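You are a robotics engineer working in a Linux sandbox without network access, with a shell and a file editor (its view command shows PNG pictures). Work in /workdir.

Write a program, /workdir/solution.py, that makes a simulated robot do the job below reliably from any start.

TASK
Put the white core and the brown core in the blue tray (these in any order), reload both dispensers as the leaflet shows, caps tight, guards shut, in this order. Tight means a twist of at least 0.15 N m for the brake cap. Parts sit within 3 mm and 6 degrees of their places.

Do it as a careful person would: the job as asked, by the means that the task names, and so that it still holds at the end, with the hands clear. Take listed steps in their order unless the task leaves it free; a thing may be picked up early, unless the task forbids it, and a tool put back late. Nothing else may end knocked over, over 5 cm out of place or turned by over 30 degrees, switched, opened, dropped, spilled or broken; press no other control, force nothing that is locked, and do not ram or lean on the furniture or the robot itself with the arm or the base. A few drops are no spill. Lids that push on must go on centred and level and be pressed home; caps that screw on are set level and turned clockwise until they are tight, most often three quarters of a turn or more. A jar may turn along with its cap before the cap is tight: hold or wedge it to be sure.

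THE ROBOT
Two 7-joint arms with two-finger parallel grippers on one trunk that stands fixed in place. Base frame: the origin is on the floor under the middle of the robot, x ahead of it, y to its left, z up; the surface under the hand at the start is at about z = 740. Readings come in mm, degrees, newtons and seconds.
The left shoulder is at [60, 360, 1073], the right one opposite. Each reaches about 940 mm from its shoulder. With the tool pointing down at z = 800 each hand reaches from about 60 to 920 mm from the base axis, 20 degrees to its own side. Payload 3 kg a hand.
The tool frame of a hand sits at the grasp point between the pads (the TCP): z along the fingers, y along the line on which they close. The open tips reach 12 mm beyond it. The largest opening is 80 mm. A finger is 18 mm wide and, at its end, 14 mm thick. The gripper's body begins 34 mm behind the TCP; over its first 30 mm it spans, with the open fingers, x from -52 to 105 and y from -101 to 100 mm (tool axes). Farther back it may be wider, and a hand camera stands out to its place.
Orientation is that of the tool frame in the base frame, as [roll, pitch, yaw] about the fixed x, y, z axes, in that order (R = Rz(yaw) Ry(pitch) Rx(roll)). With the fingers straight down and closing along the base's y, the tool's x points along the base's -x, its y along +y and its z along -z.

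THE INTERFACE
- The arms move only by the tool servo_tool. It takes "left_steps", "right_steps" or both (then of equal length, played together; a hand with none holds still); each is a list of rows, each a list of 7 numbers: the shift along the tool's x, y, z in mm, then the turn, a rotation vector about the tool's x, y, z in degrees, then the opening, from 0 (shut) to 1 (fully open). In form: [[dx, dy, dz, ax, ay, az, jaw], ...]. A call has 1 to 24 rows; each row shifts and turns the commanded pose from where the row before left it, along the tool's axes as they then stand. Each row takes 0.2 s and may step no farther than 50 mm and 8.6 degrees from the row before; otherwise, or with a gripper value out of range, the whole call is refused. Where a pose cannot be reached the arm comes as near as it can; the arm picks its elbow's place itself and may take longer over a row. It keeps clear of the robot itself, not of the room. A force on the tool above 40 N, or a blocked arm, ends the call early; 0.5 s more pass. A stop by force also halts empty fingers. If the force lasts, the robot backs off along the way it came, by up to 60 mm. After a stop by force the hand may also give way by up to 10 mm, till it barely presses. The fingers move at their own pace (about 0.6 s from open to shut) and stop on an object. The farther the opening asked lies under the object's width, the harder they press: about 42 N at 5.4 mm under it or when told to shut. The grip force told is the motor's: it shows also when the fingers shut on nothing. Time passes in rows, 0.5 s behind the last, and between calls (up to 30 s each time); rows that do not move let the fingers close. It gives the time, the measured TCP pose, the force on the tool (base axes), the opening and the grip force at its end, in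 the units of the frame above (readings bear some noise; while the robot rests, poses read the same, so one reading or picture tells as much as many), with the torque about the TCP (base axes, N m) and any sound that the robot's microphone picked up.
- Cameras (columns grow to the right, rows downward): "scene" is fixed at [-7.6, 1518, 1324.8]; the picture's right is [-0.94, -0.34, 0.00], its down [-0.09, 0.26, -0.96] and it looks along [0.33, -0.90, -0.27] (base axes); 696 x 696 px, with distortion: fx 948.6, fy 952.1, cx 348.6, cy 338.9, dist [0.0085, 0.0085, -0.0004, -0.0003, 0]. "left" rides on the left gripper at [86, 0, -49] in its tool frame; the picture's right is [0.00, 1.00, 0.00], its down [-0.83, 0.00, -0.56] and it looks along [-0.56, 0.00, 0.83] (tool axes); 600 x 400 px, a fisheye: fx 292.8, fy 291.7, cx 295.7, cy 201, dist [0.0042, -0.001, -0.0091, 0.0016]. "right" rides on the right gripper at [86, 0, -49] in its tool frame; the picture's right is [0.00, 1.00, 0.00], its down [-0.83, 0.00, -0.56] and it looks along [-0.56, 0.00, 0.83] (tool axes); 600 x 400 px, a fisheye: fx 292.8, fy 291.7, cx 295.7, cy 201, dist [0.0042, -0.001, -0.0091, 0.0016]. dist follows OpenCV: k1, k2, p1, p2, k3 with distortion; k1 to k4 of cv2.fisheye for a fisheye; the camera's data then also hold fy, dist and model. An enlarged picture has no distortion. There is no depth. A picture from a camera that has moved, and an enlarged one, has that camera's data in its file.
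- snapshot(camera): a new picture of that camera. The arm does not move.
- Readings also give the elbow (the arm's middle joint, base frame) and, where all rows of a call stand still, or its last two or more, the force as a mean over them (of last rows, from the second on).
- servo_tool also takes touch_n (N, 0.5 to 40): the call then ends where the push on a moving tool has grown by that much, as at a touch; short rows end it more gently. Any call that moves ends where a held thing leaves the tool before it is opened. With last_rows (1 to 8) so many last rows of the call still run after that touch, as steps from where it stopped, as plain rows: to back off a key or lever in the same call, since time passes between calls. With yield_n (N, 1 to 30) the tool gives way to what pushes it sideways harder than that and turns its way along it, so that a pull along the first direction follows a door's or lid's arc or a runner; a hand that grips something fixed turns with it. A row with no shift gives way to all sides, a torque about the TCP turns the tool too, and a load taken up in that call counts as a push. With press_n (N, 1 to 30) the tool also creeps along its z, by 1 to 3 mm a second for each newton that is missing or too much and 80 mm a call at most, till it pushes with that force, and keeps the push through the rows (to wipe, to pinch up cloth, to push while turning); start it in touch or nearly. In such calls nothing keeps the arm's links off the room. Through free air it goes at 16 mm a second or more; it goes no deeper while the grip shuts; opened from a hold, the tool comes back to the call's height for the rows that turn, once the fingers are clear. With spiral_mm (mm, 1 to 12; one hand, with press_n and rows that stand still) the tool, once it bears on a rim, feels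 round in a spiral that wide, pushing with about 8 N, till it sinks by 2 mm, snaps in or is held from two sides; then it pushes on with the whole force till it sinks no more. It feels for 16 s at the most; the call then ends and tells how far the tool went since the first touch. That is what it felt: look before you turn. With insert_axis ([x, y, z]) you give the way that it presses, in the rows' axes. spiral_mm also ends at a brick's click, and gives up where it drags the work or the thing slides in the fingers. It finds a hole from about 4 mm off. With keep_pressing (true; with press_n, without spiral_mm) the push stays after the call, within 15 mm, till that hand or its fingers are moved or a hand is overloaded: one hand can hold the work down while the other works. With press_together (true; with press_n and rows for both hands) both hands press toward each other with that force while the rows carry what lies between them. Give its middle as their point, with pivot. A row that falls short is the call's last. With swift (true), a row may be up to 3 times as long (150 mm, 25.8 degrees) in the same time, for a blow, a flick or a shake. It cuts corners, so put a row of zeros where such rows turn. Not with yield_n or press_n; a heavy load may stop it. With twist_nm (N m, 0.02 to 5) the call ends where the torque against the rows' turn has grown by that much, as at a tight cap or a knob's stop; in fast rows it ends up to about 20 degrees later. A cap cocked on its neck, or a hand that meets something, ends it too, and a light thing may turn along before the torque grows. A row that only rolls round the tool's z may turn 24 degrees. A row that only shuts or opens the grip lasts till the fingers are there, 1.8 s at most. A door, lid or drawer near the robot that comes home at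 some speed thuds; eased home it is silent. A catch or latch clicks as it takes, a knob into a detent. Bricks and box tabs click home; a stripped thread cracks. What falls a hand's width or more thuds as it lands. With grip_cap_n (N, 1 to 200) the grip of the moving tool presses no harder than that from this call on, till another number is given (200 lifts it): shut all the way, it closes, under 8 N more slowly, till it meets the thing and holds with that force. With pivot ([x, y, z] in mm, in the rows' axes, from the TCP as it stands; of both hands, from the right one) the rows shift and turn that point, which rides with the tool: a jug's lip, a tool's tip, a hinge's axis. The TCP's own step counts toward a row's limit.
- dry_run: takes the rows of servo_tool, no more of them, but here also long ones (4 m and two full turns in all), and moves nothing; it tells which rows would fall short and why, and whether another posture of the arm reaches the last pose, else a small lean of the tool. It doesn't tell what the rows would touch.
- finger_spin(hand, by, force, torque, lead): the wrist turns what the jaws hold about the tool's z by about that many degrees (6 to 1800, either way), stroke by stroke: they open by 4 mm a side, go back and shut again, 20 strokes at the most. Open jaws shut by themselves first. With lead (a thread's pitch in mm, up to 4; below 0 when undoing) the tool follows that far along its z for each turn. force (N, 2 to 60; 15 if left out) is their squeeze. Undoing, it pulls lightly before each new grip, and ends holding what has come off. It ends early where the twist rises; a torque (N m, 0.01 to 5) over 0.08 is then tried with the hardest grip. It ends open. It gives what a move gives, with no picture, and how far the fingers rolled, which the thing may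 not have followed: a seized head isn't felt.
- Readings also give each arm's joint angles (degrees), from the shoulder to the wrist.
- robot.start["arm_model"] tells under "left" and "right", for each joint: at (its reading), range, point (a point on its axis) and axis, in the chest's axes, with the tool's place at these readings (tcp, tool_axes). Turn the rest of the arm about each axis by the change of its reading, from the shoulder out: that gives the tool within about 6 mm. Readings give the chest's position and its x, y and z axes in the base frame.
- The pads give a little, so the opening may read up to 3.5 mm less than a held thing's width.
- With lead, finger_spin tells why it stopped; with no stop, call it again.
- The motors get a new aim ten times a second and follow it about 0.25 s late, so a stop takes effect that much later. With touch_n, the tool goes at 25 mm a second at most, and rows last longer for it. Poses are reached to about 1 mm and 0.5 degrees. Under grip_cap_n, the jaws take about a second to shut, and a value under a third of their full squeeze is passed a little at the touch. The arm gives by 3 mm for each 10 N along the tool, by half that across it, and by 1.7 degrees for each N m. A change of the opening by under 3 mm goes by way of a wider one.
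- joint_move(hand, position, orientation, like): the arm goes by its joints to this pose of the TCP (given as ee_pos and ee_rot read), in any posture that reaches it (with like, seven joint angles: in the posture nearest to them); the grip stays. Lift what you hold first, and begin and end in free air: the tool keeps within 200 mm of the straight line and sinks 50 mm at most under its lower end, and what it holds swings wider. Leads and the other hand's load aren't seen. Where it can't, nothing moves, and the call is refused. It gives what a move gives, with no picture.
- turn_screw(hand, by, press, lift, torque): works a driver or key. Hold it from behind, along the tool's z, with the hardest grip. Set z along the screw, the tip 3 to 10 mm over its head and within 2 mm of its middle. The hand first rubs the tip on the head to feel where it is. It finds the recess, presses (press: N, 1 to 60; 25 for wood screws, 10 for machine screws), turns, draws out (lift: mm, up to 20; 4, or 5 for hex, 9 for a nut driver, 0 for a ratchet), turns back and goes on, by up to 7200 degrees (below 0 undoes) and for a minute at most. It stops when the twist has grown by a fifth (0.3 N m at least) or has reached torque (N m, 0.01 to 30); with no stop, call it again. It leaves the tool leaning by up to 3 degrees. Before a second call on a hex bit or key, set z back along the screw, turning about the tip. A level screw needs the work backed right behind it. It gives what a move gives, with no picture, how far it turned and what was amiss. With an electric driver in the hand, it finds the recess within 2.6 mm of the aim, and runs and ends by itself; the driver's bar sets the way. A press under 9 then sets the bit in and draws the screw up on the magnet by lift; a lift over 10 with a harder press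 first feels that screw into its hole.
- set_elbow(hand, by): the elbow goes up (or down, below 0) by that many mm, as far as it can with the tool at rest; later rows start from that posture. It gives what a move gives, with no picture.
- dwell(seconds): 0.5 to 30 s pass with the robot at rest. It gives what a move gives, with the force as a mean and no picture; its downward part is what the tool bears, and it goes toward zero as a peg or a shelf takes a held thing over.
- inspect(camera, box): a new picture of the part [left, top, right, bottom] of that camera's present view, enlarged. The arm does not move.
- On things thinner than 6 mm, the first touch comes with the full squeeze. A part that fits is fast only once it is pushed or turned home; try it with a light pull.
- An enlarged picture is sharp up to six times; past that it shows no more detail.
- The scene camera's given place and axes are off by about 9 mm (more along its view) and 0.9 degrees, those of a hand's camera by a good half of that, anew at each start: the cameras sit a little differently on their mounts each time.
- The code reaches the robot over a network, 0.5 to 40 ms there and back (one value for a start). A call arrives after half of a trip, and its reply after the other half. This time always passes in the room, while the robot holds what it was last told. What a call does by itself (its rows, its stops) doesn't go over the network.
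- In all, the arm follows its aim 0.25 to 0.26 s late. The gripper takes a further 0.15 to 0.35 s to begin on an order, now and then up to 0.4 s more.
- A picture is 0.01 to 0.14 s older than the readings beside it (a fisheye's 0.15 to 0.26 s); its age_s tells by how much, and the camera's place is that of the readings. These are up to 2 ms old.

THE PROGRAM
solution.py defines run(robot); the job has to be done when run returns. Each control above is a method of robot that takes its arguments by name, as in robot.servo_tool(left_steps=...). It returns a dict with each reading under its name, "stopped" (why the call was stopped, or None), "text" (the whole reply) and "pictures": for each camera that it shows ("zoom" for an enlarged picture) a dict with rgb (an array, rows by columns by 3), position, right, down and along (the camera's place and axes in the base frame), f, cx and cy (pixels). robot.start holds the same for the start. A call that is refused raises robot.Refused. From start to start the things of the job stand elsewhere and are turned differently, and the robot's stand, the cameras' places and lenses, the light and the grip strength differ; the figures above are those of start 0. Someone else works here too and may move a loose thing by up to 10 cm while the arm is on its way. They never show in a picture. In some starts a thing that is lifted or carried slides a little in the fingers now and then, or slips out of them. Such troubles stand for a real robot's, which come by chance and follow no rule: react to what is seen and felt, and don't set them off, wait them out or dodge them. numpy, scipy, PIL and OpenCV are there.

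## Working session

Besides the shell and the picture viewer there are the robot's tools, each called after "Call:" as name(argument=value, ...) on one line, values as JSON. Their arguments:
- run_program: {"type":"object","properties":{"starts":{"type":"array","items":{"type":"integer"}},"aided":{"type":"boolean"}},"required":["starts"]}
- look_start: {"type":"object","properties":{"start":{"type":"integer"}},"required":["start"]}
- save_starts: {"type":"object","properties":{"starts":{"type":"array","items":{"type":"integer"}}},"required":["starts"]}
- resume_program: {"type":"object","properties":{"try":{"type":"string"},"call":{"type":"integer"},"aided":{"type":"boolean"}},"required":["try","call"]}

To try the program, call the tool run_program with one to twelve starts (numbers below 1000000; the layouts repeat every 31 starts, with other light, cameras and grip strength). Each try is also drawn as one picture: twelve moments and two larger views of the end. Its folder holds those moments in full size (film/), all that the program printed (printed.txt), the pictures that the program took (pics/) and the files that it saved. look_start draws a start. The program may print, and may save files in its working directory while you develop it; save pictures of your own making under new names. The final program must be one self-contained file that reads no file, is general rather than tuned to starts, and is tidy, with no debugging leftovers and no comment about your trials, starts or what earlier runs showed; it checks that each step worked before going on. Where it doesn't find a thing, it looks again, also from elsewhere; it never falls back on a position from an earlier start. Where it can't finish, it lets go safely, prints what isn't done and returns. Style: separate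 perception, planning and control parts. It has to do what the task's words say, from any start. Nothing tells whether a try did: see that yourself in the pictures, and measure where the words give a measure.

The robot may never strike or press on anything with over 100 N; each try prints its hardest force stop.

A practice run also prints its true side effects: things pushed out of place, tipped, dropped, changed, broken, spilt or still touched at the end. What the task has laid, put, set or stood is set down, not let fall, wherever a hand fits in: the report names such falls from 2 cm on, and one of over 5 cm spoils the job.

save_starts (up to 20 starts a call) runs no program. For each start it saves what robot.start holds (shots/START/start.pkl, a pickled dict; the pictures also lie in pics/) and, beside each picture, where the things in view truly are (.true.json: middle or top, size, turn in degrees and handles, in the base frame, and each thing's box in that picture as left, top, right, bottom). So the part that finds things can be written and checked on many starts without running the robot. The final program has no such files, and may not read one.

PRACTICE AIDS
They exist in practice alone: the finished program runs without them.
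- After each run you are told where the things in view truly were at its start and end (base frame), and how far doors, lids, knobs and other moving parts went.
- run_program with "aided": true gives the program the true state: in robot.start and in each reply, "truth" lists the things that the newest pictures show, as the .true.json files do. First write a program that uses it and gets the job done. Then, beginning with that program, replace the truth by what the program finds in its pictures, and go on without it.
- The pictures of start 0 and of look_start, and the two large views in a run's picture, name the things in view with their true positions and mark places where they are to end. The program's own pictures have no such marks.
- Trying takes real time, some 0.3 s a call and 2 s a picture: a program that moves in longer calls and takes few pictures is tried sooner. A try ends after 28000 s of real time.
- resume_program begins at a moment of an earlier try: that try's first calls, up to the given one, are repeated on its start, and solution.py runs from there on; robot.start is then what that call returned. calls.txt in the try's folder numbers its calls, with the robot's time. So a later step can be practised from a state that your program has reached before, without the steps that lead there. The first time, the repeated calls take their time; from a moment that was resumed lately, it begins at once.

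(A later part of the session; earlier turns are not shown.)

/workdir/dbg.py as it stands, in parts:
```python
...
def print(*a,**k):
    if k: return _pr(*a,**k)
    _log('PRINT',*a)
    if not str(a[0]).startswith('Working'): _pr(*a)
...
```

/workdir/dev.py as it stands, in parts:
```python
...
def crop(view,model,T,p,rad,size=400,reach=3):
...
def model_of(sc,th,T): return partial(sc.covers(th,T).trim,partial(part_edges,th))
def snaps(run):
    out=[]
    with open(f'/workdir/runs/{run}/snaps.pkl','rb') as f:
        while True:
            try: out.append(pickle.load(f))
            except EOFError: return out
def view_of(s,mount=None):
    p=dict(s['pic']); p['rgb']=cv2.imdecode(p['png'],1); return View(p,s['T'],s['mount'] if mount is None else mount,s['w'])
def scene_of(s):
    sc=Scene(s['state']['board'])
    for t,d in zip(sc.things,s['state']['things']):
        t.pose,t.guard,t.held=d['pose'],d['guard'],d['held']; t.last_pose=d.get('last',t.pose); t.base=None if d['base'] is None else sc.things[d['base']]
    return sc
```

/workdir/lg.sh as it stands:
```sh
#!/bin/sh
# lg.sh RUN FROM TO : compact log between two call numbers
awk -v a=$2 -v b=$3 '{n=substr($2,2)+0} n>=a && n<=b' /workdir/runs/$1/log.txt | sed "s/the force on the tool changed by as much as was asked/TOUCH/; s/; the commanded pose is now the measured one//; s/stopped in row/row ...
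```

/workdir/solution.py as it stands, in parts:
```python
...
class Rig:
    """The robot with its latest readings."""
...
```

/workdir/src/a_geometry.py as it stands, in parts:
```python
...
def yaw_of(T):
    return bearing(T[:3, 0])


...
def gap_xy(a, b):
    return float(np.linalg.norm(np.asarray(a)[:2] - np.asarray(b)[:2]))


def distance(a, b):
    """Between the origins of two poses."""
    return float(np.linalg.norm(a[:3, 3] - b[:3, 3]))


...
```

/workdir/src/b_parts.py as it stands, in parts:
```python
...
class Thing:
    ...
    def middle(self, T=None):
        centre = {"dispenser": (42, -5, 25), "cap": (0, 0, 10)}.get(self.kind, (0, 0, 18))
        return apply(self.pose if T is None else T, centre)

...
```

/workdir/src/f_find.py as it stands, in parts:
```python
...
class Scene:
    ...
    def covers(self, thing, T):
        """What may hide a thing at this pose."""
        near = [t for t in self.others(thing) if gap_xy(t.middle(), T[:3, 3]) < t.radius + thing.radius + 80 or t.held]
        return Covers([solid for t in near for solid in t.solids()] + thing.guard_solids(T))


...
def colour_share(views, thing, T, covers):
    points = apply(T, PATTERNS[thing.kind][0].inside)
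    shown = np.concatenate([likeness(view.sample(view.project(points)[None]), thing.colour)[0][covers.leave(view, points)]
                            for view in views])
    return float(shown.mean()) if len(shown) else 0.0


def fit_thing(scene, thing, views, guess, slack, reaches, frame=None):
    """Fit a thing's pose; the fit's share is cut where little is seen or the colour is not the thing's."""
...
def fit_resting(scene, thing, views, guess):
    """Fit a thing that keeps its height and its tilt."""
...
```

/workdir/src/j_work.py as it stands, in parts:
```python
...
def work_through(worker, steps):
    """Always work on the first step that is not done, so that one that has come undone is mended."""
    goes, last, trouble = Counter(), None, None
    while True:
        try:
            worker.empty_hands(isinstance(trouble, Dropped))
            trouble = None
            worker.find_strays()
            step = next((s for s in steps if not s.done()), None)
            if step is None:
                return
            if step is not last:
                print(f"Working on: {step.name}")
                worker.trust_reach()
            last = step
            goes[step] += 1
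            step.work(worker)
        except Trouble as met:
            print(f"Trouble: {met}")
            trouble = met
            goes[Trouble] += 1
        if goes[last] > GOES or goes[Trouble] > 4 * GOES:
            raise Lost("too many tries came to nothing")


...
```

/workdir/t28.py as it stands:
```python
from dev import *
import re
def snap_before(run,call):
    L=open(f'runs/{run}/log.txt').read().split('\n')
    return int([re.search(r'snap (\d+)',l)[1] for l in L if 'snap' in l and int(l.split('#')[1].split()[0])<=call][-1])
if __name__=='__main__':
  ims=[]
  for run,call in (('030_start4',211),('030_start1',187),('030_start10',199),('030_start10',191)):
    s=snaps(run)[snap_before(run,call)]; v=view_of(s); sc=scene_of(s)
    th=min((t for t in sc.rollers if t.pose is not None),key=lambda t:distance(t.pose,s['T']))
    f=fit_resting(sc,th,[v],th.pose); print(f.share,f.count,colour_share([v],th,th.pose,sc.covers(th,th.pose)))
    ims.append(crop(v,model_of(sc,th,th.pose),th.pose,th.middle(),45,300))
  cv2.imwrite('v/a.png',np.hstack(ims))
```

Call:
run_program(starts=[1,4,10,17], aided=true)

```text
start 1: the program ran to its end; ended at 1647 s after 867 calls; force stops 0; side effects: none; picture: runs/031_start1/film.png
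truly, at the start (base frame, mm): white core middle [548.0, 379.0, 770.0], turned 132.0 degrees; scrap tray top [846.0, -281.0, 744.0], turned -89.0 degrees; brown core middle [645.0, -232.0, 770.0], turned 52.0 degrees; orange hand dispenser middle [590.0, 396.0, 771.0], turned -67.0 degrees; pressure roller middle [688.0, -36.0, 770.0], turned 143.0 degrees; yellow refill roll middle [534.0, 16.0, 757.0], turned 97.0 degrees; teal hand dispenser middle [618.0, -267.0, 770.0], turned 142.0 degrees; pressure roller middle [473.0, -241.0, 758.0], turned -148.0 degrees; red refill roll middle [537.0, 197.0, 757.0], turned -173.0 degrees; brake cap middle [771.0, 490.0, 751.0], turned -81.0 degrees; brake cap middle [890.0, 376.0, 751.0], turned -92.0 degrees; teal hand dispenser guard middle [521.0, -257.0, 770.0], turned to 70.0 degrees (shut 14.0, open 70.0); orange hand dispenser guard middle [669.0, 341.0, 771.0], turned to 70.0 degrees (shut 14.0, open 70.0)
truly, at the end (base frame, mm): white core middle [845.0, -233.0, 762.0], turned 83.0 degrees; scrap tray top [846.0, -281.0, 744.0], turned -89.0 degrees; brown core middle [844.0, -329.0, 762.0], turned 49.0 degrees; orange hand dispenser middle [582.0, -238.0, 770.0], turned -104.0 degrees; pressure roller middle [780.0, 21.0, 781.0], turned 83.0 degrees; yellow refill roll middle [539.0, -226.0, 769.0], turned 77.0 degrees; teal hand dispenser middle [738.0, 16.0, 782.0], turned -90.0 degrees; pressure roller middle [623.0, -244.0, 769.0], turned 142.0 degrees; red refill roll middle [693.0, 16.0, 781.0], turned -17.0 degrees; brake cap middle [565.0, 177.0, 751.0], turned -74.0 degrees; brake cap middle [693.0, 16.0, 810.0], turned -108.0 degrees; orange hand dispenser guard middle [611.0, -330.0, 770.0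], turned to 69.9 degrees (shut 14.0, open 70.0); end stop middle [685.0, -610.0, 773.0], turned -90.0 degrees; steel roller middle [560.0, -750.0, 763.0], turned 0.0 degrees; steel roller middle [610.0, -750.0, 763.0], turned 0.0 degrees
truly, parts that move: teal hand dispenser guard turns from 14 (shut) to 70 (open) degrees: 70 at the start, 67 to 70 on the way, 67.2 at the end; orange hand dispenser guard turns from 14 (shut) to 70 (open) degrees: 70 at the start, 67.1 to 70 on the way, 69.9 at the end; light switch rocker turns from -7 (shut) to 7 (open) degrees: 7 at the start, 7 to 7 on the way, 7 at the end
Trouble: the orange dispenser has left its nest
Trouble: the orange dispenser has left its nest
Trouble: things are not where they were
Trouble: the orange dispenser has left its nest
Trouble: things are not where they were
Trouble: the orange dispenser has left its nest
Trouble: the orange dispenser has left its nest
Trouble: things are not where they were
Trouble: the orange dispenser has left its nest
Trouble: it does not go into its nest
Trouble: it slipped out of the fingers
Trouble: the orange dispenser has left its nest
Trouble: things are not where they were
Trouble: the orange dispenser has left its nest
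Trouble: things are not where they were
Trouble: the orange dispenser has left its nest
Trouble: things are not where they were
Trouble: the orange dispenser has left its nest
Trouble: things are not where they were
Trouble: the orange dispenser has left its nest
Trouble: it does not go into its nest
Stopped: too many tries came to nothing. Not done: the orange dispenser into its nest; a cap onto the orange dispenser; the cap of the orange dispenser tight; the guard of the teal dispenser shut; the guard of the orange dispenser shut
time 1647 calls 867 pictures 160

start 4: the program ran to its end; ended at 1074 s after 524 calls; force stops 0; side effects: none; picture: runs/031_start4/film.png
truly, at the start (base frame, mm): white core middle [381.0, 442.0, 770.0], turned 48.0 degrees; scrap tray top [690.0, -372.0, 744.0], turned -96.0 degrees; brown core middle [452.0, -407.0, 770.0], turned -66.0 degrees; orange hand dispenser middle [402.0, 403.0, 770.0], turned -152.0 degrees; pressure roller middle [472.0, -220.0, 758.0], turned 59.0 degrees; yellow refill roll middle [392.0, -77.0, 757.0], turned 106.0 degrees; teal hand dispenser middle [433.0, -366.0, 770.0], turned 24.0 degrees; pressure roller middle [385.0, 28.0, 758.0], turned 173.0 degrees; red refill roll middle [375.0, 187.0, 757.0], turned -140.0 degrees; brake cap middle [775.0, 294.0, 751.0], turned -148.0 degrees; brake cap middle [619.0, 263.0, 751.0], turned -176.0 degrees; leaflet middle [795.0, -23.0, 873.0], turned -90.0 degrees; orange hand dispenser guard middle [354.0, 319.0, 770.0], turned to 70.0 degrees (shut 14.0, open 70.0); teal hand dispenser guard middle [487.0, -286.0, 770.0], turned to 70.0 degrees (shut 14.0, open 70.0); blue tray middle [690.0, -372.0, 755.0], turned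 -96.0 degrees
truly, at the end (base frame, mm): white core middle [686.0, -420.0, 762.0], turned 137.0 degrees; scrap tray top [690.0, -372.0, 744.0], turned -96.0 degrees; brown core middle [696.0, -324.0, 762.0], turned -48.0 degrees; orange hand dispenser middle [588.0, 106.0, 782.0], turned -91.0 degrees; pressure roller middle [632.0, -81.0, 781.0], turned -179.0 degrees; yellow refill roll middle [544.0, 106.0, 781.0], turned 125.0 degrees; teal hand dispenser middle [591.0, -85.0, 782.0], turned -90.0 degrees; pressure roller middle [630.0, 109.0, 781.0], turned -104.0 degrees; red refill roll middle [545.0, -85.0, 781.0], turned -97.0 degrees; brake cap middle [775.0, 294.0, 751.0], turned -148.0 degrees; brake cap middle [546.0, -85.0, 810.0], turned 47.0 degrees; end stop middle [535.0, -710.0, 773.0], turned -90.0 degrees; blue tray middle [690.0, -372.0, 755.0], turned -96.0 degrees
truly, parts that move: orange hand dispenser guard turns from 14 (shut) to 70 (open) degrees: 70 at the start, 69.3 to 70.4 on the way, 69.3 at the end; teal hand dispenser guard turns from 14 (shut) to 70 (open) degrees: 70 at the start, 65 to 70 on the way, 65.3 at the end; door lever turns from 0 (shut) to 40 (open) degrees: -0 at the start, -0 to -0 on the way, -0 at the end
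Trouble: things are not where they were
Trouble: the left arm fell short
Trouble: the left arm fell short
Trouble: the left arm fell short
Trouble: there is no free way for the arm
Trouble: there is no free way for the arm
Trouble: there is no free way for the arm
Trouble: there is no free way for the arm
Trouble: there is no free way for the arm
Trouble: there is no free way for the arm
Trouble: there is no free way for the arm
Trouble: there is no free way for the arm
Trouble: there is no free way for the arm
Trouble: there is no free way for the arm
Trouble: there is no free way for the arm
Trouble: there is no free way for the arm
Trouble: there is no free way for the arm
Stopped: too many tries came to nothing. Not done: a cap onto the orange dispenser; the cap of the orange dispenser tight; the guard of the teal dispenser shut; the guard of the orange dispenser shut
time 1074 calls 524 pictures 101

start 10: the program ran to its end; ended at 1377 s after 669 calls; force stops 0; side effects: none; picture: runs/031_start10/film.png
truly, at the start (base frame, mm): white core middle [553.0, 476.0, 770.0], turned 169.0 degrees; scrap tray top [822.0, -323.0, 744.0], turned -90.0 degrees; brown core middle [651.0, -234.0, 770.0], turned 109.0 degrees; orange hand dispenser middle [577.0, 515.0, 770.0], turned -31.0 degrees; pressure roller middle [607.0, -150.0, 748.0], turned -157.0 degrees; yellow refill roll middle [538.0, 14.0, 757.0], turned 89.0 degrees; teal hand dispenser middle [666.0, -277.0, 770.0], turned -161.0 degrees; pressure roller middle [732.0, -11.0, 770.0], turned -127.0 degrees; red refill roll middle [551.0, 316.0, 757.0], turned 94.0 degrees; brake cap middle [730.0, 435.0, 751.0], turned -3.0 degrees; brake cap middle [889.0, 391.0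, 751.0], turned 79.0 degrees; teal hand dispenser guard middle [605.0, -352.0, 770.0], turned to 70.0 degrees (shut 14.0, open 70.0); blue tray middle [822.0, -323.0, 755.0], turned -90.0 degrees; orange hand dispenser guard middle [673.0, 517.0, 770.0], turned to 70.0 degrees (shut 14.0, open 70.0); leaflet middle [944.0, 70.0, 873.0], turned -90.0 degrees; end stop middle [685.0, -610.0, 773.0], turned -90.0 degrees
truly, at the end (base frame, mm): white core middle [822.0, -274.0, 762.0], turned 60.0 degrees; scrap tray top [822.0, -323.0, 744.0], turned -90.0 degrees; brown core middle [821.0, -372.0, 762.0], turned 37.0 degrees; orange hand dispenser middle [737.0, 206.0, 782.0], turned -89.0 degrees; pressure roller middle [779.0, 211.0, 781.0], turned -79.0 degrees; yellow refill roll middle [692.0, 205.0, 781.0], turned -104.0 degrees; teal hand dispenser middle [738.0, 17.0, 782.0], turned -90.0 degrees; pressure roller middle [779.0, 21.0, 781.0], turned 174.0 degrees; red refill roll middle [692.0, 16.0, 781.0], turned -112.0 degrees; brake cap middle [693.0, 16.0, 810.0], turned -163.0 degrees; brake cap middle [692.0, 205.0, 810.0], turned 69.0 degrees; steel roller middle [560.0, -750.0, 763.0], turned 0.0 degrees; end stop middle [685.0, -610.0, 773.0], turned -90.0 degrees; steel roller middle [610.0, -750.0, 763.0], turned 0.0 degrees
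truly, parts that move: teal hand dispenser guard turns from 14 (shut) to 70 (open) degrees: 70 at the start, 6 to 70.2 on the way, 6 at the end; orange hand dispenser guard turns from 14 (shut) to 70 (open) degrees: 70 at the start, 6 to 70 on the way, 6 at the end; light switch rocker turns from -7 (shut) to 7 (open) degrees: 7 at the start, 7 to 7 on the way, 7 at the end
Trouble: the left arm fell short
Trouble: the left arm fell short
Trouble: the left arm fell short
Trouble: the left arm fell short
Trouble: the left arm fell short
Trouble: the left arm fell short
Trouble: the left arm fell short
Trouble: the left arm fell short
Trouble: the left arm fell short
Trouble: the left arm fell short
Trouble: the left arm fell short
Trouble: the left arm fell short
Trouble: things are not where they were
Trouble: no hand can get at it
Trouble: the left arm fell short
Trouble: the left arm fell short
Trouble: the left arm fell short
Trouble: the left arm fell short
Trouble: the left arm fell short
Trouble: the left arm fell short
Trouble: the left arm fell short
Trouble: the left arm fell short
Trouble: the left arm fell short
Trouble: the left arm fell short
Trouble: the left arm fell short
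Trouble: the left arm fell short
Trouble: the left arm fell short
Trouble: the left arm fell short
Trouble: the left arm fell short
All done.
time 1377 calls 669 pictures 109

start 17: the program ran to its end; ended at 745 s after 380 calls; force stops 0; side effects: none; picture: runs/031_start17/film.png
truly, at the start (base frame, mm): white core middle [603.0, 339.0, 770.0], turned -139.0 degrees; scrap tray top [894.0, -356.0, 744.0], turned -58.0 degrees; brown core middle [702.0, -367.0, 770.0], turned -37.0 degrees; orange hand dispenser middle [587.0, 381.0, 770.0], turned 21.0 degrees; pressure roller middle [799.0, 155.0, 770.0], turned -63.0 degrees; yellow refill roll middle [595.0, -55.0, 757.0], turned 92.0 degrees; teal hand dispenser middle [666.0, -339.0, 770.0], turned 53.0 degrees; pressure roller middle [780.0, 15.0, 770.0], turned 89.0 degrees; red refill roll middle [584.0, 103.0, 757.0], turned -21.0 degrees; brake cap middle [744.0, 425.0, 751.0], turned 42.0 degrees; brake cap middle [890.0, 297.0, 751.0], turned 176.0 degrees; teal hand dispenser guard middle [675.0, -243.0, 770.0], turned to 70.0 degrees (shut 14.0, open 70.0); orange hand dispenser guard middle [645.0, 458.0, 770.0], turned to 70.0 degrees (shut 14.0, open 70.0); blue tray middle [894.0, -356.0, 755.0], turned -58.0 degrees
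truly, at the end (base frame, mm): white core middle [868.0, -316.0, 762.0], turned 57.0 degrees; scrap tray top [894.0, -356.0, 744.0], turned -58.0 degrees; brown core middle [918.0, -397.0, 762.0], turned 169.0 degrees; orange hand dispenser middle [787.0, 155.0, 782.0], turned -91.0 degrees; pressure roller middle [831.0, -29.0, 781.0], turned -47.0 degrees; yellow refill roll middle [595.0, -55.0, 757.0], turned 92.0 degrees; teal hand dispenser middle [789.0, -34.0, 782.0], turned -90.0 degrees; pressure roller middle [801.0, 174.0, 764.0], turned -15.0 degrees; red refill roll middle [584.0, 103.0, 757.0], turned -21.0 degrees; brake cap middle [744.0, 425.0, 751.0], turned 42.0 degrees; brake cap middle [890.0, 297.0, 751.0], turned 176.0 degrees
truly, parts that move: teal hand dispenser guard turns from 14 (shut) to 70 (open) degrees: 70 at the start, 64.9 to 70.1 on the way, 64.9 at the end; orange hand dispenser guard turns from 14 (shut) to 70 (open) degrees: 70 at the start, 69.9 to 72.5 on the way, 72.5 at the end
Trouble: it slipped out of the fingers
Trouble: the fingers met something on the way down
Trouble: no hand can get at it
Trouble: no hand can get at it
Trouble: no hand can get at it
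Trouble: no hand can get at it
Trouble: no hand can get at it
Trouble: no hand can get at it
Trouble: no hand can get at it
Trouble: no hand can get at it
Trouble: no hand can get at it
Trouble: no hand can get at it
Trouble: no hand can get at it
Stopped: too many tries came to nothing. Not done: a roller onto the orange dispenser; the red roll onto the teal dispenser; the yellow roll onto the orange dispenser; a cap onto the teal dispenser; the cap of the teal dispenser tight; a cap onto the orange dispenser; the cap of the orange dispenser tight; the guard of the teal dispenser shut; the guard of the orange dispenser shut
time 745 calls 380 pictures 79
```

```bash
cd /workdir; grep -n "PRINT" runs/031_start10/log.txt | sed 's/Working on: //; s/  */ /g' | cut -d: -f2- | cut -c1-60 | tr '\n' '|' | cut -c1-2500; echo; n=$(grep -m1 "fell short" runs/031_start10/log.txt | sed 's/.*#\([0-9]*\).*/\1/'); ./lg.sh 031_start10 $((n-14)) $((n+6)) 260
```

```text
 85.2 #56 PRINT the white core into the tray| 198.2 #104 PRINT the brown core into the tray| 243.6 #129 PRINT the teal dispenser into its nest| 311.2 #174 PRINT the orange dispenser into its nest| 352.5 #198 PRINT a roller onto the teal dispenser| 388.6 #219 PRINT a roller onto the orange dispenser| 449.4 #250 PRINT the red roll onto the teal dispenser| 469.2 #261 PRINT Trouble: the left arm fell short| 516.5 #284 PRINT Trouble: the left arm fell short| 562.9 #307 PRINT Trouble: the left arm fell short| 608.8 #329 PRINT Trouble: the left arm fell short| 655.5 #353 PRINT Trouble: the left arm fell short| 728.0 #391 PRINT the yellow roll onto the orange dispenser| 770.9 #415 PRINT a cap onto the teal dispenser| 789.7 #425 PRINT Trouble: the left arm fell short| 835.9 #448 PRINT Trouble: the left arm fell short| 880.9 #470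 PRINT Trouble: the left arm fell short| 927.2 #494 PRINT Trouble: the left arm fell short| 988.1 #528 PRINT Trouble: the left arm fell short| 988.1 #528 PRINT the cap of the teal dispenser tight| 990.3 #530 PRINT Trouble: the left arm fell short| 992.7 #532 PRINT Trouble: the left arm fell short|1089.2 #541 PRINT a cap onto the orange dispenser|1095.2 #544 PRINT Trouble: things are not where they were|1149.6 #577 PRINT the teal dispenser into its nest|1149.6 #577 PRINT Trouble: no hand can get at it|1159.2 #582 PRINT Trouble: the left arm fell short|1164.2 #587 PRINT Trouble: the left arm fell short|1169.2 #592 PRINT Trouble: the left arm fell short|1174.2 #597 PRINT Trouble: the left arm fell short|1179.2 #602 PRINT Trouble: the left arm fell short|1184.2 #607 PRINT Trouble: the left arm fell short|1186.3 #609 PRINT Trouble: the left arm fell short|1188.3 #611 PRINT Trouble: the left arm fell short|1201.3 #620 PRINT the cap of the orange dispenser tight|1297.6 #628 PRINT the guard of the teal dispenser shut|1300.8 #630 PRINT Trouble: the left arm fell short|1302.9 #632 PRINT Trouble: the left arm fell short|1304.9 #634 PRINT Trouble: the left arm fell short|1306.9 #636 PRINT Trouble: the left arm fell short|1308.9 #638 PRINT Trouble: the left arm fell short|1311.0 #640 PRINT Trouble: the left arm fell short|1313.1 #642 PRINT Trouble: the left arm fell short|1349.0 #656 PRINT the guard of the orange dispenser shut|1372.2 #668 PRINT All done.|1377.0 #669 PRINT time 1377 calls 669 pictures 109|

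 446.3 #247 . L 5 [780.8 208.8 834.5] [179.7 -0.1 120. ] F [0.5 0.5 0. ] w 27.5 
 448.4 #248 . L 6 [777.6 168.5 926.5] [-179.9 -9.7 120. ] F [-0.1 0.1 -0.1] w 27.5 
 449.4 #250 snap 42 left
 449.4 #250 see the orange dispenser: [694. 205.6 752.5] yaw 0.3 tilt 0.0 guard 69 | err [ 0.2 -0.2 -4.5] true tilt 0 yaw err 0.3 moved [0. 0.6 0. ]
 449.4 #250 see the black roller: [779.6 209.7 764.5] yaw 120.3 tilt 0.0 | err [-0.4 -0.3 1.5] true tilt 180 moved [-1.2 1.3 0. ]
 449.4 #250 = set_down True
 449.4 #250 > empty_hands False
 449.4 #250 PRINT Working on: the red roll onto the teal dispenser
 449.4 #250 > carry the red roll its place on the hub
 449.4 #250 > pick the red roll [cost 4.1 spare 98 aside 0]
 454.1 #251 . L 14 [551.7 365.8 823.4] [-179.9 0.1 179.8] F [-0.8 -0.3 0.2] w 34.6 
 455.1 #253 snap 43 left
 455.1 #253 see the red roll: [551.1 315.8 740.3] yaw 0.0 tilt 0.0 | err [ 0.1 -0.2 0.8] true tilt 0 moved [0.3 0.3 0. ]
 456.1 #254 . L 2 [551.5 365.9 820.6] [-180. 0.1 179.8] F [-0.8 -0.6 0.1] w 34.6 
 457.1 #255 . L 2 [552.2 365.3 820.5] [-180. 0.1 179.8] F [ 0.6 -0.5 -0.7] w 34.6 
 458.0 #256 . L 2 [550.7 365.2 821.7] [-180. 0.1 179.8] F [-0.7 0.3 -0.2] w 34.6 
 460.9 #257 . L 12 t4 [551.4 365.7 769.1] [-180. 0.1 179.8] F [-0.5 -0.1 -0.3] w 34.6 
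 462.2 #258 . L 2 [551.3 365.7 769.2] [-179.9 0.1 179.8] F [ 0.2 -0.6 0.1] w 22.7 
 463.9 #259 . L 6 [549.5 364.5 814.2] [179.9 0.1 179.8] F [-0.7 0.4 -1.6] w 22.7 
 463.9 #259 > set_down left its place on the hub
 468.5 #260 . L 18 [718.9 24.3 899.8] [-179.9 0.3 -179.6] F [-0.7 -0.6 -2.2] w 22.7 
 469.2 #261 . L 2 [718.9 24.7 900.2] [-179.8 0.3 -179.6] F [ 0.2 -0.2 -2.5] w 22.7 
 469.2 #261 ! set_down Trouble the left arm fell short
 469.2 #261 ! carry Trouble the left arm fell short
 469.2 #261 PRINT Trouble: the left arm fell short
 469.2 #261 > empty_hands False
 469.2 #261 > put_aside left
 473.8 #262 . L 17 [541.5 278.4 841.9] [ 179.9 -0.4 -179.8] F [ 0.5 0. -1.8] w 22.7 
 477.6 #263 . L 22 t4 [540.9 277.4 769.7] [ 179.9 -0.4 -179.8] F [-0.5 0. -1.8] w 22.7 row 17 TOUCH; the commanded pose now lies on the row's line, as far along as the tool got 
 478.9 #264 . L 2 [541.1 277.3 769.6] [179.8 -0.4 179.9] F [0.3 0.5 0.1] w 33.7 
 484.6 #265 . L 24 [518.3 219.9 984. ] [-179.5 -9.9 19.3] F [ 0.8 0.1 -0.1] w 79.9 
 485.4 #266 . L 1 [518.2 219.9 984.5] [-179.5 -9.9 19.4] F [ 0.9 -0.2 0.2] w 79.9 
```

```bash
cd /workdir; ls runs/031_start10; sed -n 258,263p runs/031_start10/calls.txt | cut -c1-700; ./lg.sh 031_start10 528 545 200 | grep -v "^ *[0-9.]* #[0-9]* *[!>]"
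```

```text
calls.txt
film
film.png
log.txt
pics
printed.txt
snaps.pkl
solution.py
258 462.2 s servo_tool
259 463.9 s servo_tool
260 468.5 s servo_tool
261 469.2 s servo_tool
262 473.8 s servo_tool
263 477.6 s servo_tool
 988.1 #528 . L 2 [682.6 -5. 927.9] [179.8 -8.8 37.2] F [-0.5 0.3 0.1] w 40.7 
 988.1 #528 PRINT Trouble: the left arm fell short
 988.1 #528 PRINT Working on: the cap of the teal dispenser tight
 989.6 #529 . L 15 [683. -3.7 926.6] [179.8 -8.8 39.2] F [ 0.2 -0.1 -0.1] w 40.7 
 990.3 #530 . L 11 [684.8 -0.6 922.7] [179.8 -8.2 42.8] F [-0.9 0.1 0.2] w 40.7 
 990.3 #530 PRINT Trouble: the left arm fell short
 991.8 #531 . L 14 [686.2 1.7 920. ] [179.8 -7.7 46.3] F [-1.2 -0.9 0.7] w 40.7 
 992.7 #532 . L 10 [687.4 6.1 909.7] [179.7 -6.3 56.7] F [-0.3 -0.3 0.1] w 40.7 
 992.7 #532 PRINT Trouble: the left arm fell short
 995.9 #533 . L 12 [691.3 15.2 856.8] [179.9 -0.3 106.4] F [-0.8 0.6 -0.4] w 40.7 
 996.9 #535 snap 87 left
 996.9 #535 see the grey cap: [692.4 15.9 802.8] yaw -143.2 tilt 0.0 | err [ 0.4 -0.1 1.3] true tilt 0 moved [0.6 1. 0. ]
 998.0 #536 . L 2 [691.2 16.3 855.1] [179.9 -0.2 106.3] F [ 0.2 -0.4 -0.4] w 40.7 
 999.0 #537 . L 2 [691.8 16. 854.2] [179.9 -0.3 106.3] F [-0.8 0.8 0.5] w 40.7 
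1001.3 #538 . L 9 t4 [691.2 16.7 820.2] [179.9 -0.3 106.3] F [-0.1 -1. -0.4] w 40.7 
1065.1 #539 . L finge 0 {'by': 1080.0, 'force': 20.0, 'torque': 0.3, 'lead': 1.0} [692.5 15.3 817.2] [179.5 -0.2 -64.1] F [ 0.6 0.6 -0.4] w 44.8 
1087.7 #540 . L finge 0 {'by': 1080.0, 'force': 20.0, 'torque': 0.3, 'lead': 1.0} [692.2 15.5 818.1] [180. 0. 58.7] F [0.2 0.9 0.1] w 45.2 the twist at the wrist rose to the torque asked for 
1089.2 #541 . L 5 [692.8 15.9 857.4] [180. 0. 58.7] F [-0.1 0.2 0.4] w 45.2 
1089.2 #541 = tighten True
1089.2 #541 PRINT Working on: a cap onto the orange dispenser
1094.1 #542 . L 20 [889.1 393.1 825.7] [-179.9 19.8 161.9] F [ 0. -0.2 1.2] w 40.0 
1095.2 #544 snap 88 left
1095.2 #544 see the grey cap: NONE 
1095.2 #544 PRINT Trouble: things are not where they were
1101.2 #545 . L 24 [799.4 380.6 906. ] [180. -7.2 50.2] F [0.3 0.8 0.1] w 80.5 
```

```bash
cd /workdir; cat > ex4.py <<'EOF'
def run(robot):
    P=__builtins__['print'] if isinstance(__builtins__,dict) else __builtins__.print
    s=robot.start; P(s['text'][:1500])
    rig=Rig(robot) if 'arm_model' in s else None
    P({k:v for k,v in s['arm_model']['left'].items() if k in('range','at')} if rig else list(s))
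    arm=rig.arms[0]; arm.opening=0
    r=robot.dry_run(left_steps=[[0,-30,0,0,0,0,0]]); P(r['text'][:800])
    r=robot.servo_tool(left_steps=[[0,-10,0,0,0,0,0]]*3); P(r['text'][:1500])
EOF
cat src/*.py ex4.py > solution.py
```

```text
(no output)
```

Call:
resume_program(try="031_start10", call=261, aided=true)

```text
start 10: the program ran to its end; ended at 470 s after 2 calls; force stops 0; side effects: red refill is still touched; picture: runs/032_start10/film.png
truly, at the start (base frame, mm): white core middle [553.0, 476.0, 770.0], turned 169.0 degrees; scrap tray top [822.0, -323.0, 744.0], turned -90.0 degrees; brown core middle [651.0, -234.0, 770.0], turned 109.0 degrees; orange hand dispenser middle [577.0, 515.0, 770.0], turned -31.0 degrees; pressure roller middle [607.0, -150.0, 748.0], turned -157.0 degrees; yellow refill roll middle [538.0, 14.0, 757.0], turned 89.0 degrees; teal hand dispenser middle [666.0, -277.0, 770.0], turned -161.0 degrees; pressure roller middle [732.0, -11.0, 770.0], turned -127.0 degrees; red refill roll middle [551.0, 316.0, 757.0], turned 94.0 degrees; brake cap middle [730.0, 435.0, 751.0], turned -3.0 degrees; brake cap middle [889.0, 391.0, 751.0], turned 79.0 degrees; teal hand dispenser guard middle [605.0, -352.0, 770.0], turned to 70.0 degrees (shut 14.0, open 70.0); blue tray middle [822.0, -323.0, 755.0], turned -90.0 degrees; orange hand dispenser guard middle [673.0, 517.0, 770.0], turned to 70.0 degrees (shut 14.0, open 70.0); leaflet middle [944.0, 70.0, 873.0], turned -90.0 degrees; end stop middle [685.0, -610.0, 773.0], turned -90.0 degrees
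truly, at the end (base frame, mm): white core middle [822.0, -274.0, 762.0], turned 60.0 degrees; scrap tray top [822.0, -323.0, 744.0], turned -90.0 degrees; brown core middle [821.0, -372.0, 762.0], turned 37.0 degrees; orange hand dispenser middle [738.0, 206.0, 782.0], turned -90.0 degrees; pressure roller middle [780.0, 210.0, 781.0], turned -83.0 degrees; yellow refill roll middle [538.0, 14.0, 757.0], turned 89.0 degrees; teal hand dispenser middle [737.0, 16.0, 782.0], turned -90.0 degrees; pressure roller middle [778.0, 20.0, 781.0], turned 171.0 degrees; red refill roll middle [719.0, -24.0, 888.0], turned 95.0 degrees; brake cap middle [730.0, 435.0, 751.0], turned -3.0 degrees; brake cap middle [889.0, 391.0, 751.0], turned 79.0 degrees; teal hand dispenser guard middle [788.0, -66.0, 782.0], turned to 69.4 degrees (shut 14.0, open 70.0); orange hand dispenser guard middle [789.0, 123.0, 782.0], turned to 69.8 degrees (shut 14.0, open 70.0); leaflet middle [944.0, 70.0, 873.0], turned -90.0 degrees; blue tray middle [822.0, -323.0, 755.0], turned -90.0 degrees; steel roller middle [560.0, -750.0, 763.0], turned 0.0 degrees
truly, parts that move: teal hand dispenser guard turns from 14 (shut) to 70 (open) degrees: 70 at the start, 69.4 to 70 on the way, 69.4 at the end; orange hand dispenser guard turns from 14 (shut) to 70 (open) degrees: 70 at the start, 69.8 to 70 on the way, 69.8 at the end; light switch rocker turns from -7 (shut) to 7 (open) degrees: 7 at the start, 7 to 7 on the way, 7 at the end
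time: 469.2
left_ee_pos: [719.0, 24.9, 899.9]
left_ee_rot: [-179.8, 0.3, -179.6]
left_contact_force: [-0.1, 0.0, -2.2]
left_wrist_torque: [0.1, 0.02, -0.03]
left_width: 22.8
left_grasp_force: 24.0
left_joint angles: [163.5, -84.4, -92.2, 72.6, -84.1, 89.2, 56.3]
left_elbow: [382.8, 372.4, 1102.5]
left hand out of reach, approached as far as the arm can: row 1 (row 1: joint 1 at its end (1 is at the shoulder); short by 10.0 mm and 0.0 degrees)
right_ee_pos: [376.1, -478.2, 1032.4]
right_ee_rot: [-179.7, -0.1, 179.6]
right_contact_force: [-0.8, -0.1, 0.8]
right_wrist_torque: [-0.01, 0.03, -0.01]
right_width: 26.9
right_grasp_force: 0.2
right_joint angles: [-145.6, 55.8, 129.2, 155.4, -42.3, 73.1, 15.2]
right_elbow: [-95.2, -542.1, 1289.1]
left joints allow a turn about the tool's z of: [260.0, -60.0]
chest position: [0.2, 0.1, 1073.0]
chest axes: [[1.0, 0.0, -0.0001], [0.0, 1.0, 0.0], [0.0001, 0.0, 1.0]]
{'at': [1.25, -18.98, -0.17, 142.54, -0.07, 56.44, 1.15], 'range': [[-164.0, 164.0], [-99.0, 99.0], [-164.0, 164.0], [6.0, 174.0], [-164.0, 164.0], [-33.0, 179.0], [-209.0, 119.0]]}
left hand would fall short: row 1 (row 1: joint 1 at its end (1 is at the shoulder); short by 29.0 mm and 0.0 degrees; another posture of the arm reaches the last pose)
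time: 469.9
left_ee_pos: [718.9, 24.9, 899.9]
left_ee_rot: [-179.8, 0.3, -179.7]
left_contact_force: [0.0, 0.0, -2.2]
left_wrist_torque: [0.09, 0.0, -0.01]
left_width: 22.8
left_grasp_force: 24.1
left_joint angles: [163.5, -84.4, -92.2, 72.6, -84.1, 89.2, 56.3]
left_elbow: [382.4, 370.9, 1098.2]
left hand out of reach, approached as far as the arm can: row 1 (row 1: joint 1 at its end (1 is at the shoulder); short by 9.0 mm and 0.0 degrees)
right_ee_pos: [376.1, -478.2, 1032.4]
right_ee_rot: [-179.7, -0.1, 179.6]
right_contact_force: [-0.6, -0.1, 0.2]
right_wrist_torque: [-0.03, 0.03, -0.01]
right_width: 26.9
right_grasp_force: 0.1
right_joint angles: [-145.6, 55.8, 129.2, 155.4, -42.3, 73.1, 15.2]
right_elbow: [-95.2, -542.1, 1289.1]
left joints allow a turn about the tool's z of: [260.0, -60.0]
chest position: [0.1, 0.1, 1073.0]
chest axes: [[1.0, 0.0, -0.0001], [0.0, 1.0, 0.0], [0.0001, 0.0, 1.0]]
```

```bash
cd /workdir; n=$(grep -m1 "a cap onto the orange" runs/031_start1/log.txt | sed 's/.*#\([0-9]*\).*/\1/'); m=$(grep -m1 "a cap onto the teal" runs/031_start1/log.txt | sed 's/.*#\([0-9]*\).*/\1/'); ./lg.sh 031_start1 $m $((n+60)) 200 | grep -v "^ *[0-9.]* #[0-9]* *\. [LR] [0-9]* \[" | grep -v "guard the\|empty\| ! " | head -56
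```

```text
 531.9 #324 snap 48 left
 531.9 #324 see the orange dispenser: [695.2 205. 751.9] yaw 0.7 tilt 0.0 guard 68 | err [-0.6 0.5 -5.1] true tilt 0 yaw err 0.7 moved [ 0.2 -0.3 0. ]
 531.9 #324 see the yellow roll: [695. 205.2 763.9] yaw -5.3 tilt 0.0 | err [-0. 0.2 0.4] true tilt 0 moved [-0.1 -0.1 0. ]
 531.9 #324 SEE-OTHER the black roller: [782.2 209.7 763.9] yaw -53.3 tilt 0.0 | err [ 0.2 -0.3 0.9] true tilt 0 moved [ 0.2 -0.3 0. ]
 531.9 #324 = set_down True
 531.9 #324 PRINT Working on: a cap onto the teal dispenser
 531.9 #324 > carry the grey cap its place on the stud
 531.9 #324 > pick the grey cap [cost 4.6 spare 14 aside 0]
 536.8 #327 snap 49 left
 536.8 #327 see the grey cap: [890.2 376.1 739.7] yaw 0.0 tilt 0.0 | err [0.2 0.1 0.2] true tilt 0 moved [-0.1 -0.2 0. ]
 541.2 #329 . L 14 t4 [890.4 376.4 759.2] [179.5 20.1 155.9] F [-0.3 -0.6 -0.6] w 39.6 
 544.2 #331 > set_down left its place on the stud
 551.9 #335 snap 50 left
 551.9 #335 in hand share 0.66 n 82 moved [-0. 0. -0.1] the grey cap: [715.9 3.9 894.6] yaw 2.0 tilt 20.1 | err [ 0.5 0.3 -0.6] true tilt 20
 551.9 #335 see the teal dispenser: [694.3 14.9 751.9] yaw 0.5 tilt 0.0 guard 67 | err [-0.5 0.2 -5.1] true tilt 0 yaw err 0.5 moved [0.2 0.4 0. ]
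 551.9 #335 SEE-OTHER the red roll: [693.8 14.6 763.9] yaw 156.5 tilt 0.0 | err [-0.2 0.6 0.4] true tilt 0 moved [0.2 0.4 0. ]
 551.9 #335 SEE-OTHER the black roller: [780.9 19.1 763.9] yaw -71.5 tilt 0.0 | err [-0.1 0.1 0.9] true tilt 0 moved [0.2 0.2 0. ]
 556.8 #337 . L 4 t4 [694.4 14.4 838. ] [179.7 19.9 156.4] F [-0.3 1. -0.4] w 28.9 
 556.8 #337 > lower left [cost 0.0 [694.3 14.8 821.7] above 0] its place on the stud
 561.3 #341 . L 8 t4 [694.5 15.3 821.3] [179.7 19.9 156.4] F [ 0.2 -0.4 -0.2] w 28.9 row 6 TOUCH; the commanded pose now lies on the row's line, as far along as the tool got 
 561.3 #341 = lower True
 567.2 #346 snap 51 left
 567.2 #346 see the teal dispenser: [693.8 13.9 751.9] yaw 1.0 tilt 0.0 guard 66 | err [-2. -0.3 -5.1] true tilt 0 yaw err 1.0 moved [-0.5 -0.9 0. ]
 567.2 #346 SEE-OTHER the red roll: [693.3 13.7 763.9] yaw 157.0 tilt 0.0 | err [-0.7 -1.3 0.4] true tilt 0 moved [-0.5 -0.9 0. ]
 567.2 #346 see the grey cap: [694.4 15.2 802.2] yaw 1.0 tilt 0.0 | err [0.4 0.2 0.7] true tilt 0 moved [0.1 0.4 0. ]
 567.2 #346 SEE-OTHER the black roller: [780.3 18.9 763.9] yaw -71.0 tilt 0.0 | err [-0.7 -1.1 0.9] true tilt 0 moved [-0.6 -0.2 0. ]
 567.2 #346 = set_down True
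 567.2 #346 PRINT Working on: the cap of the teal dispenser tight
 567.2 #346 > tighten the grey cap
 571.7 #349 snap 52 left
 571.7 #349 see the grey cap: [694.7 14.9 802.2] yaw 1.0 tilt 0.0 | err [ 0.7 -0.1 0.7] true tilt 0 moved [ 0.2 -0.3 0. ]
 575.2 #351 . L 9 t4 [695.1 15.8 819.1] [179.9 -0.1 106.3] F [-0.2 0. -0.8] w 40.3 
 641.6 #352 . L finge 0 {'by': 1080.0, 'force': 20.0, 'torque': 0.3, 'lead': 1.0} [693.2 16.1 817.2] [179.5 -0.5 -53.7] F [-0.4 0.5 0.2] w 44.3 
 664.6 #353 . L finge 0 {'by': 1080.0, 'force': 20.0, 'torque': 0.3, 'lead': 1.0} [692.9 16.3 817.2] [180. 0. 145.4] F [-0.6 -0.5 -0.5] w 44.3 the twist at the wrist rose to the torque asked for 
 666.1 #354 = tighten True
 666.1 #354 PRINT Working on: a cap onto the orange dispenser
 666.1 #354 > carry the grey cap its place on the stud
 666.1 #354 > pick the grey cap [cost 0.0 spare 69 aside 0]
 672.0 #357 snap 53 left
 672.0 #357 see the grey cap: [771.1 489.7 739.7] yaw 0.0 tilt 0.0 | err [ 0.1 -0.3 0.2] true tilt 0 moved [ 0.2 -0.3 0. ]
 677.3 #360 . L 14 t4 [770. 490.6 755.9] [-179.9 -0.2 179.8] F [-0.1 1.3 -0.7] w 39.6 
 680.4 #362 > set_down left its place on the stud
 685.5 #365 snap 54 left
 685.5 #365 in hand share 0.95 n 87 moved [-0.2 0.3 0.4] the grey cap: [726.1 207.7 899.1] yaw 0.9 tilt 0.2 | err [ 0.1 0.8 -0.4] true tilt 0
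 685.5 #365 see the orange dispenser: [695.1 205.2 751.9] yaw 8.4 tilt 0.0 guard 63 | err [-1.2 6.7 -5.1] true tilt 0 yaw err 8.4 moved [-0.1 0.2 0. ]
 685.5 #365 SEE-OTHER the yellow roll: [694.8 205.4 763.9] yaw 2.4 tilt 0.0 | err [-0.2 0.4 0.4] true tilt 0 moved [-0.2 0.2 0. ]
 685.5 #365 SEE-OTHER the black roller: [780.6 221.5 763.9] yaw -45.6 tilt 0.0 | err [-1.4 11.5 0.9] true tilt 0 moved [-1.5 11.9 0. ]
 685.5 #365 PRINT Trouble: the orange dispenser has left its nest
 685.5 #365 > put_aside left
 693.3 #367 . L 19 t4 [564.3 186.4 755.5] [-179.9 -0.3 -179.7] F [0.9 0.3 0.2] w 29.1 row 17 TOUCH; the commanded pose now lies on the row's line, as far along as the tool got 
 701.7 #372 snap 55 left
 706.8 #375 snap 56 left
 711.9 #378 snap 57 left
 711.9 #378 see the grey cap: [565.9 186.3 739.7] yaw 0.0 tilt 0.0 | err [-0.1 0.3 0.2] true tilt 0 
 711.9 #378 PRINT Working on: the orange dispenser into its nest
 711.9 #378 > carry the orange dispenser its nest
```

```bash
cd /workdir; n=$(grep -m1 "a roller onto the orange" runs/031_start17/log.txt | sed 's/.*#\([0-9]*\).*/\1/'); ./lg.sh 031_start17 $n $((n+50)) 200 | grep -v "guard the\|empty\| ! " | head -50
```

```text
 426.3 #238 snap 39 left
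 426.3 #238 see the teal dispenser: [743.8 -34.6 752.2] yaw 0.6 tilt 0.0 guard 65 | err [-1. -0.1 -4.8] true tilt 0 yaw err 0.6 moved [0.3 0.6 0. ]
 426.3 #238 see the black roller: [830.6 -29.8 764.2] yaw 18.6 tilt 0.0 | err [-0.4 -0.8 1.2] true tilt 0 moved [0.2 2. 0. ]
 426.3 #238 = set_down True
 426.3 #238 PRINT Working on: a roller onto the orange dispenser
 426.3 #238 > carry the black roller its place on the pin
 426.3 #238 > pick the black roller [cost 2.6 spare 79 aside 0]
 430.7 #239 . L 13 [554.2 212.8 827.2] [179.7 10. 180. ] F [-0.6 0.7 0.2] w 27.0 
 431.8 #241 snap 40 left
 431.8 #241 see the black roller: [555.6 212.6 740. ] yaw 0.0 tilt 0.0 | err [ 0.6 -0.4 -0. ] true tilt 0 moved [0.5 0.3 0. ]
 432.9 #242 . L 2 [555.6 212.8 824.8] [179.7 10. 180. ] F [0.4 0.3 0.3] w 27.0 
 435.8 #243 . L 12 t4 [556.7 213.3 773.2] [179.7 10. 180. ] F [ 0.3 -0.9 -0.3] w 27.0 
 437.1 #244 . L 2 [556.7 213.4 773.1] [179.7 10. 180. ] F [ 0. 0. -0.4] w 16.0 
 438.9 #245 . L 6 [555.4 213.3 816.9] [179.7 10. 180. ] F [ 0.8 -0.1 0.1] w 16.0 
 438.9 #245 > set_down left its place on the pin
 442.9 #246 . L 15 [838.6 140. 902.1] [-179.9 4.8 114. ] F [ 0. 0.8 -0.6] w 16.0 
 443.9 #248 snap 41 left
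 443.9 #248 in hand share 0.96 n 65 moved [ 0.1 -0.7 0.3] the black roller: [836.9 143.1 869.5] yaw -66.0 tilt 5.2 | err [ 0.6 -1.4 -0.6] true tilt 5
 443.9 #248 see the orange dispenser: [742. 155.6 752.2] yaw -0.0 tilt 0.0 guard 69 | err [-0.8 0.6 -4.8] true tilt 0 yaw err -0.0 moved [-0.1 -0.2 0. ]
 446.5 #249 . L 7 [829. 160.8 857.8] [179.8 9.9 114. ] F [ 0.5 0.3 -0.7] w 0.0 
 447.5 #250 . L 5 t4 [830.2 160.2 853.8] [179.8 9.9 114. ] F [ 0.5 -0.5 -0.6] w 0.0 row 3 the held thing left the tool 
 447.5 #250 PRINT Trouble: it slipped out of the fingers
 448.8 #251 . L 2 [830. 160.2 853.7] [179.8 9.9 114. ] F [-0.8 0.4 0.6] w 27.2 
 453.8 #252 . L 17 [805.7 151.6 983.1] [-179.8 -9.8 20.2] F [-0.1 -0.1 -1.3] w 80.1 
 454.9 #254 snap 42 left
 459.2 #255 . L 17 [822.8 172. 983.5] [-179.8 0.1 120.5] F [-0.5 0.1 0.1] w 80.1 
 460.2 #257 snap 43 left
 464.4 #258 . L 16 [820.4 151.7 984.4] [ 180. 0.2 -139.6] F [ 0.7 -0.3 -0.6] w 80.1 
 465.4 #260 snap 44 left
 465.4 #260 see the black roller: [814.7 184.6 761.6] yaw -170.7 tilt 79.4 | err [0.3 0. 0.9] true tilt 82 
 465.4 #260 cpu 3.0
 465.4 #260 > carry the black roller its place on the pin
 465.4 #260 > pick_lying the black roller
 465.4 #260 > pick the black roller [cost 26.2 spare 32 aside 0]
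 471.5 #261 . L 7 [798.1 166.6 836.8] [-179.9 -0.4 -139.1] F [-0.4 -0.3 -0.1] w 27.6 
 472.5 #263 snap 45 left
 472.5 #263 see the black roller: [814.5 184.2 761.6] yaw -171.4 tilt 79.4 | err [ 0. -0.3 0.9] true tilt 82 moved [-0.2 -0.5 0. ]
 473.7 #264 . L 2 [796.6 167. 833. ] [-179.9 -0.4 -139.6] F [ 0.8 0.9 -0.3] w 27.6 
 474.8 #265 . L 2 [795.7 167.7 832. ] [-179.9 -0.4 -139.6] F [-0.6 -0.1 -0.1] w 27.6 
 478.1 #266 . L 14 t4 [795.5 168.7 776. ] [-179.9 -0.4 -139.6] F [ 0.4 -0.1 0.4] w 27.6 row 14 TOUCH; the commanded pose now lies on the row's line, as far along as the tool got 
 478.1 #266 PRINT Trouble: the fingers met something on the way down
 483.9 #267 . L 24 [779.9 164.5 956.6] [-179.8 -8.3 59. ] F [-0.6 -0.4 0.4] w 80.0 
 485.6 #268 . L 6 [777.2 164.2 983.3] [-180. -10.1 20.6] F [ 0. 0. -0.7] w 80.0 
 486.6 #270 snap 46 left
 490.7 #271 . L 16 [803.2 166.7 984.1] [-180. -4.9 120.9] F [ 0.5 -0.5 -0.6] w 80.0 
 491.7 #273 snap 47 left
 496.9 #274 . L 22 [816.1 194.6 982.2] [ 179.9 -9.9 -124.2] F [ 0.9 -0.4 0.1] w 80.0 
 498.0 #276 snap 48 left
 498.0 #276 see the black roller: [787.8 162.6 760.7] yaw 40.7 tilt 90.0 | err [ 0.5 0.3 -3.3] true tilt 79 
 498.0 #276 > carry the black roller its place on the pin
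```

```bash
cd /workdir; export OMP_NUM_THREADS=1 OPENBLAS_NUM_THREADS=1; cat > t31.py <<'EOF'
from t28 import *
ims=[]
S=snaps('031_start1'); s=S[54]; v=view_of(s); sc=scene_of(s); th=sc.dispensers[1]
f=fit_resting(sc,th,[v],th.pose); print(f.share,f.count,yaw_of(f.pose))
cv=sc.covers(th,th.pose); model=partial(cv.trim,partial(part_edges,th))
for r in ((5,3,3),(12,7,4,3)):
    g=fit_thing(sc,th,[v],th.pose,(8,8,0,0,0,10),r); print(r,g.share,g.count,yaw_of(g.pose))
ims.append(crop(v,model_of(sc,th,th.pose),th.pose,th.middle(),120,500))
S=snaps('031_start10'); s=S[88]; v=view_of(s); sc=scene_of(s); th=min(sc.caps,key=lambda t:distance(t.pose,s['T']))
f=fit_resting(sc,th,[v],th.pose); print(f.share,f.count,colour_share([v],th,th.pose,sc.covers(th,th.pose)))
ims.append(crop(v,model_of(sc,th,th.pose),th.pose,th.middle(),80,500))
S=snaps('031_start17'); row=[]
for n in (45,47):
    s=S[n]; v=view_of(s); sc=scene_of(s); th=min(sc.rollers,key=lambda t:gap_xy(t.last_pose[:3,3],(810,180))); th.pose=th.last_pose
    row.append(crop(v,lambda T,v:[],th.pose,th.middle(),90,500))
cv2.imwrite('v/a.png',np.vstack([np.hstack(ims),np.hstack(row)]))
EOF
python t31.py
```

```text
0.9316239316239316 109 8.392163270735109
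(5, 3, 3) 0.9316239316239316 109 8.392163270735109
(12, 7, 4, 3) 0.9051724137931034 105 0.25395975610478505
0.36824606359004974 150 0.23399066925048828
```

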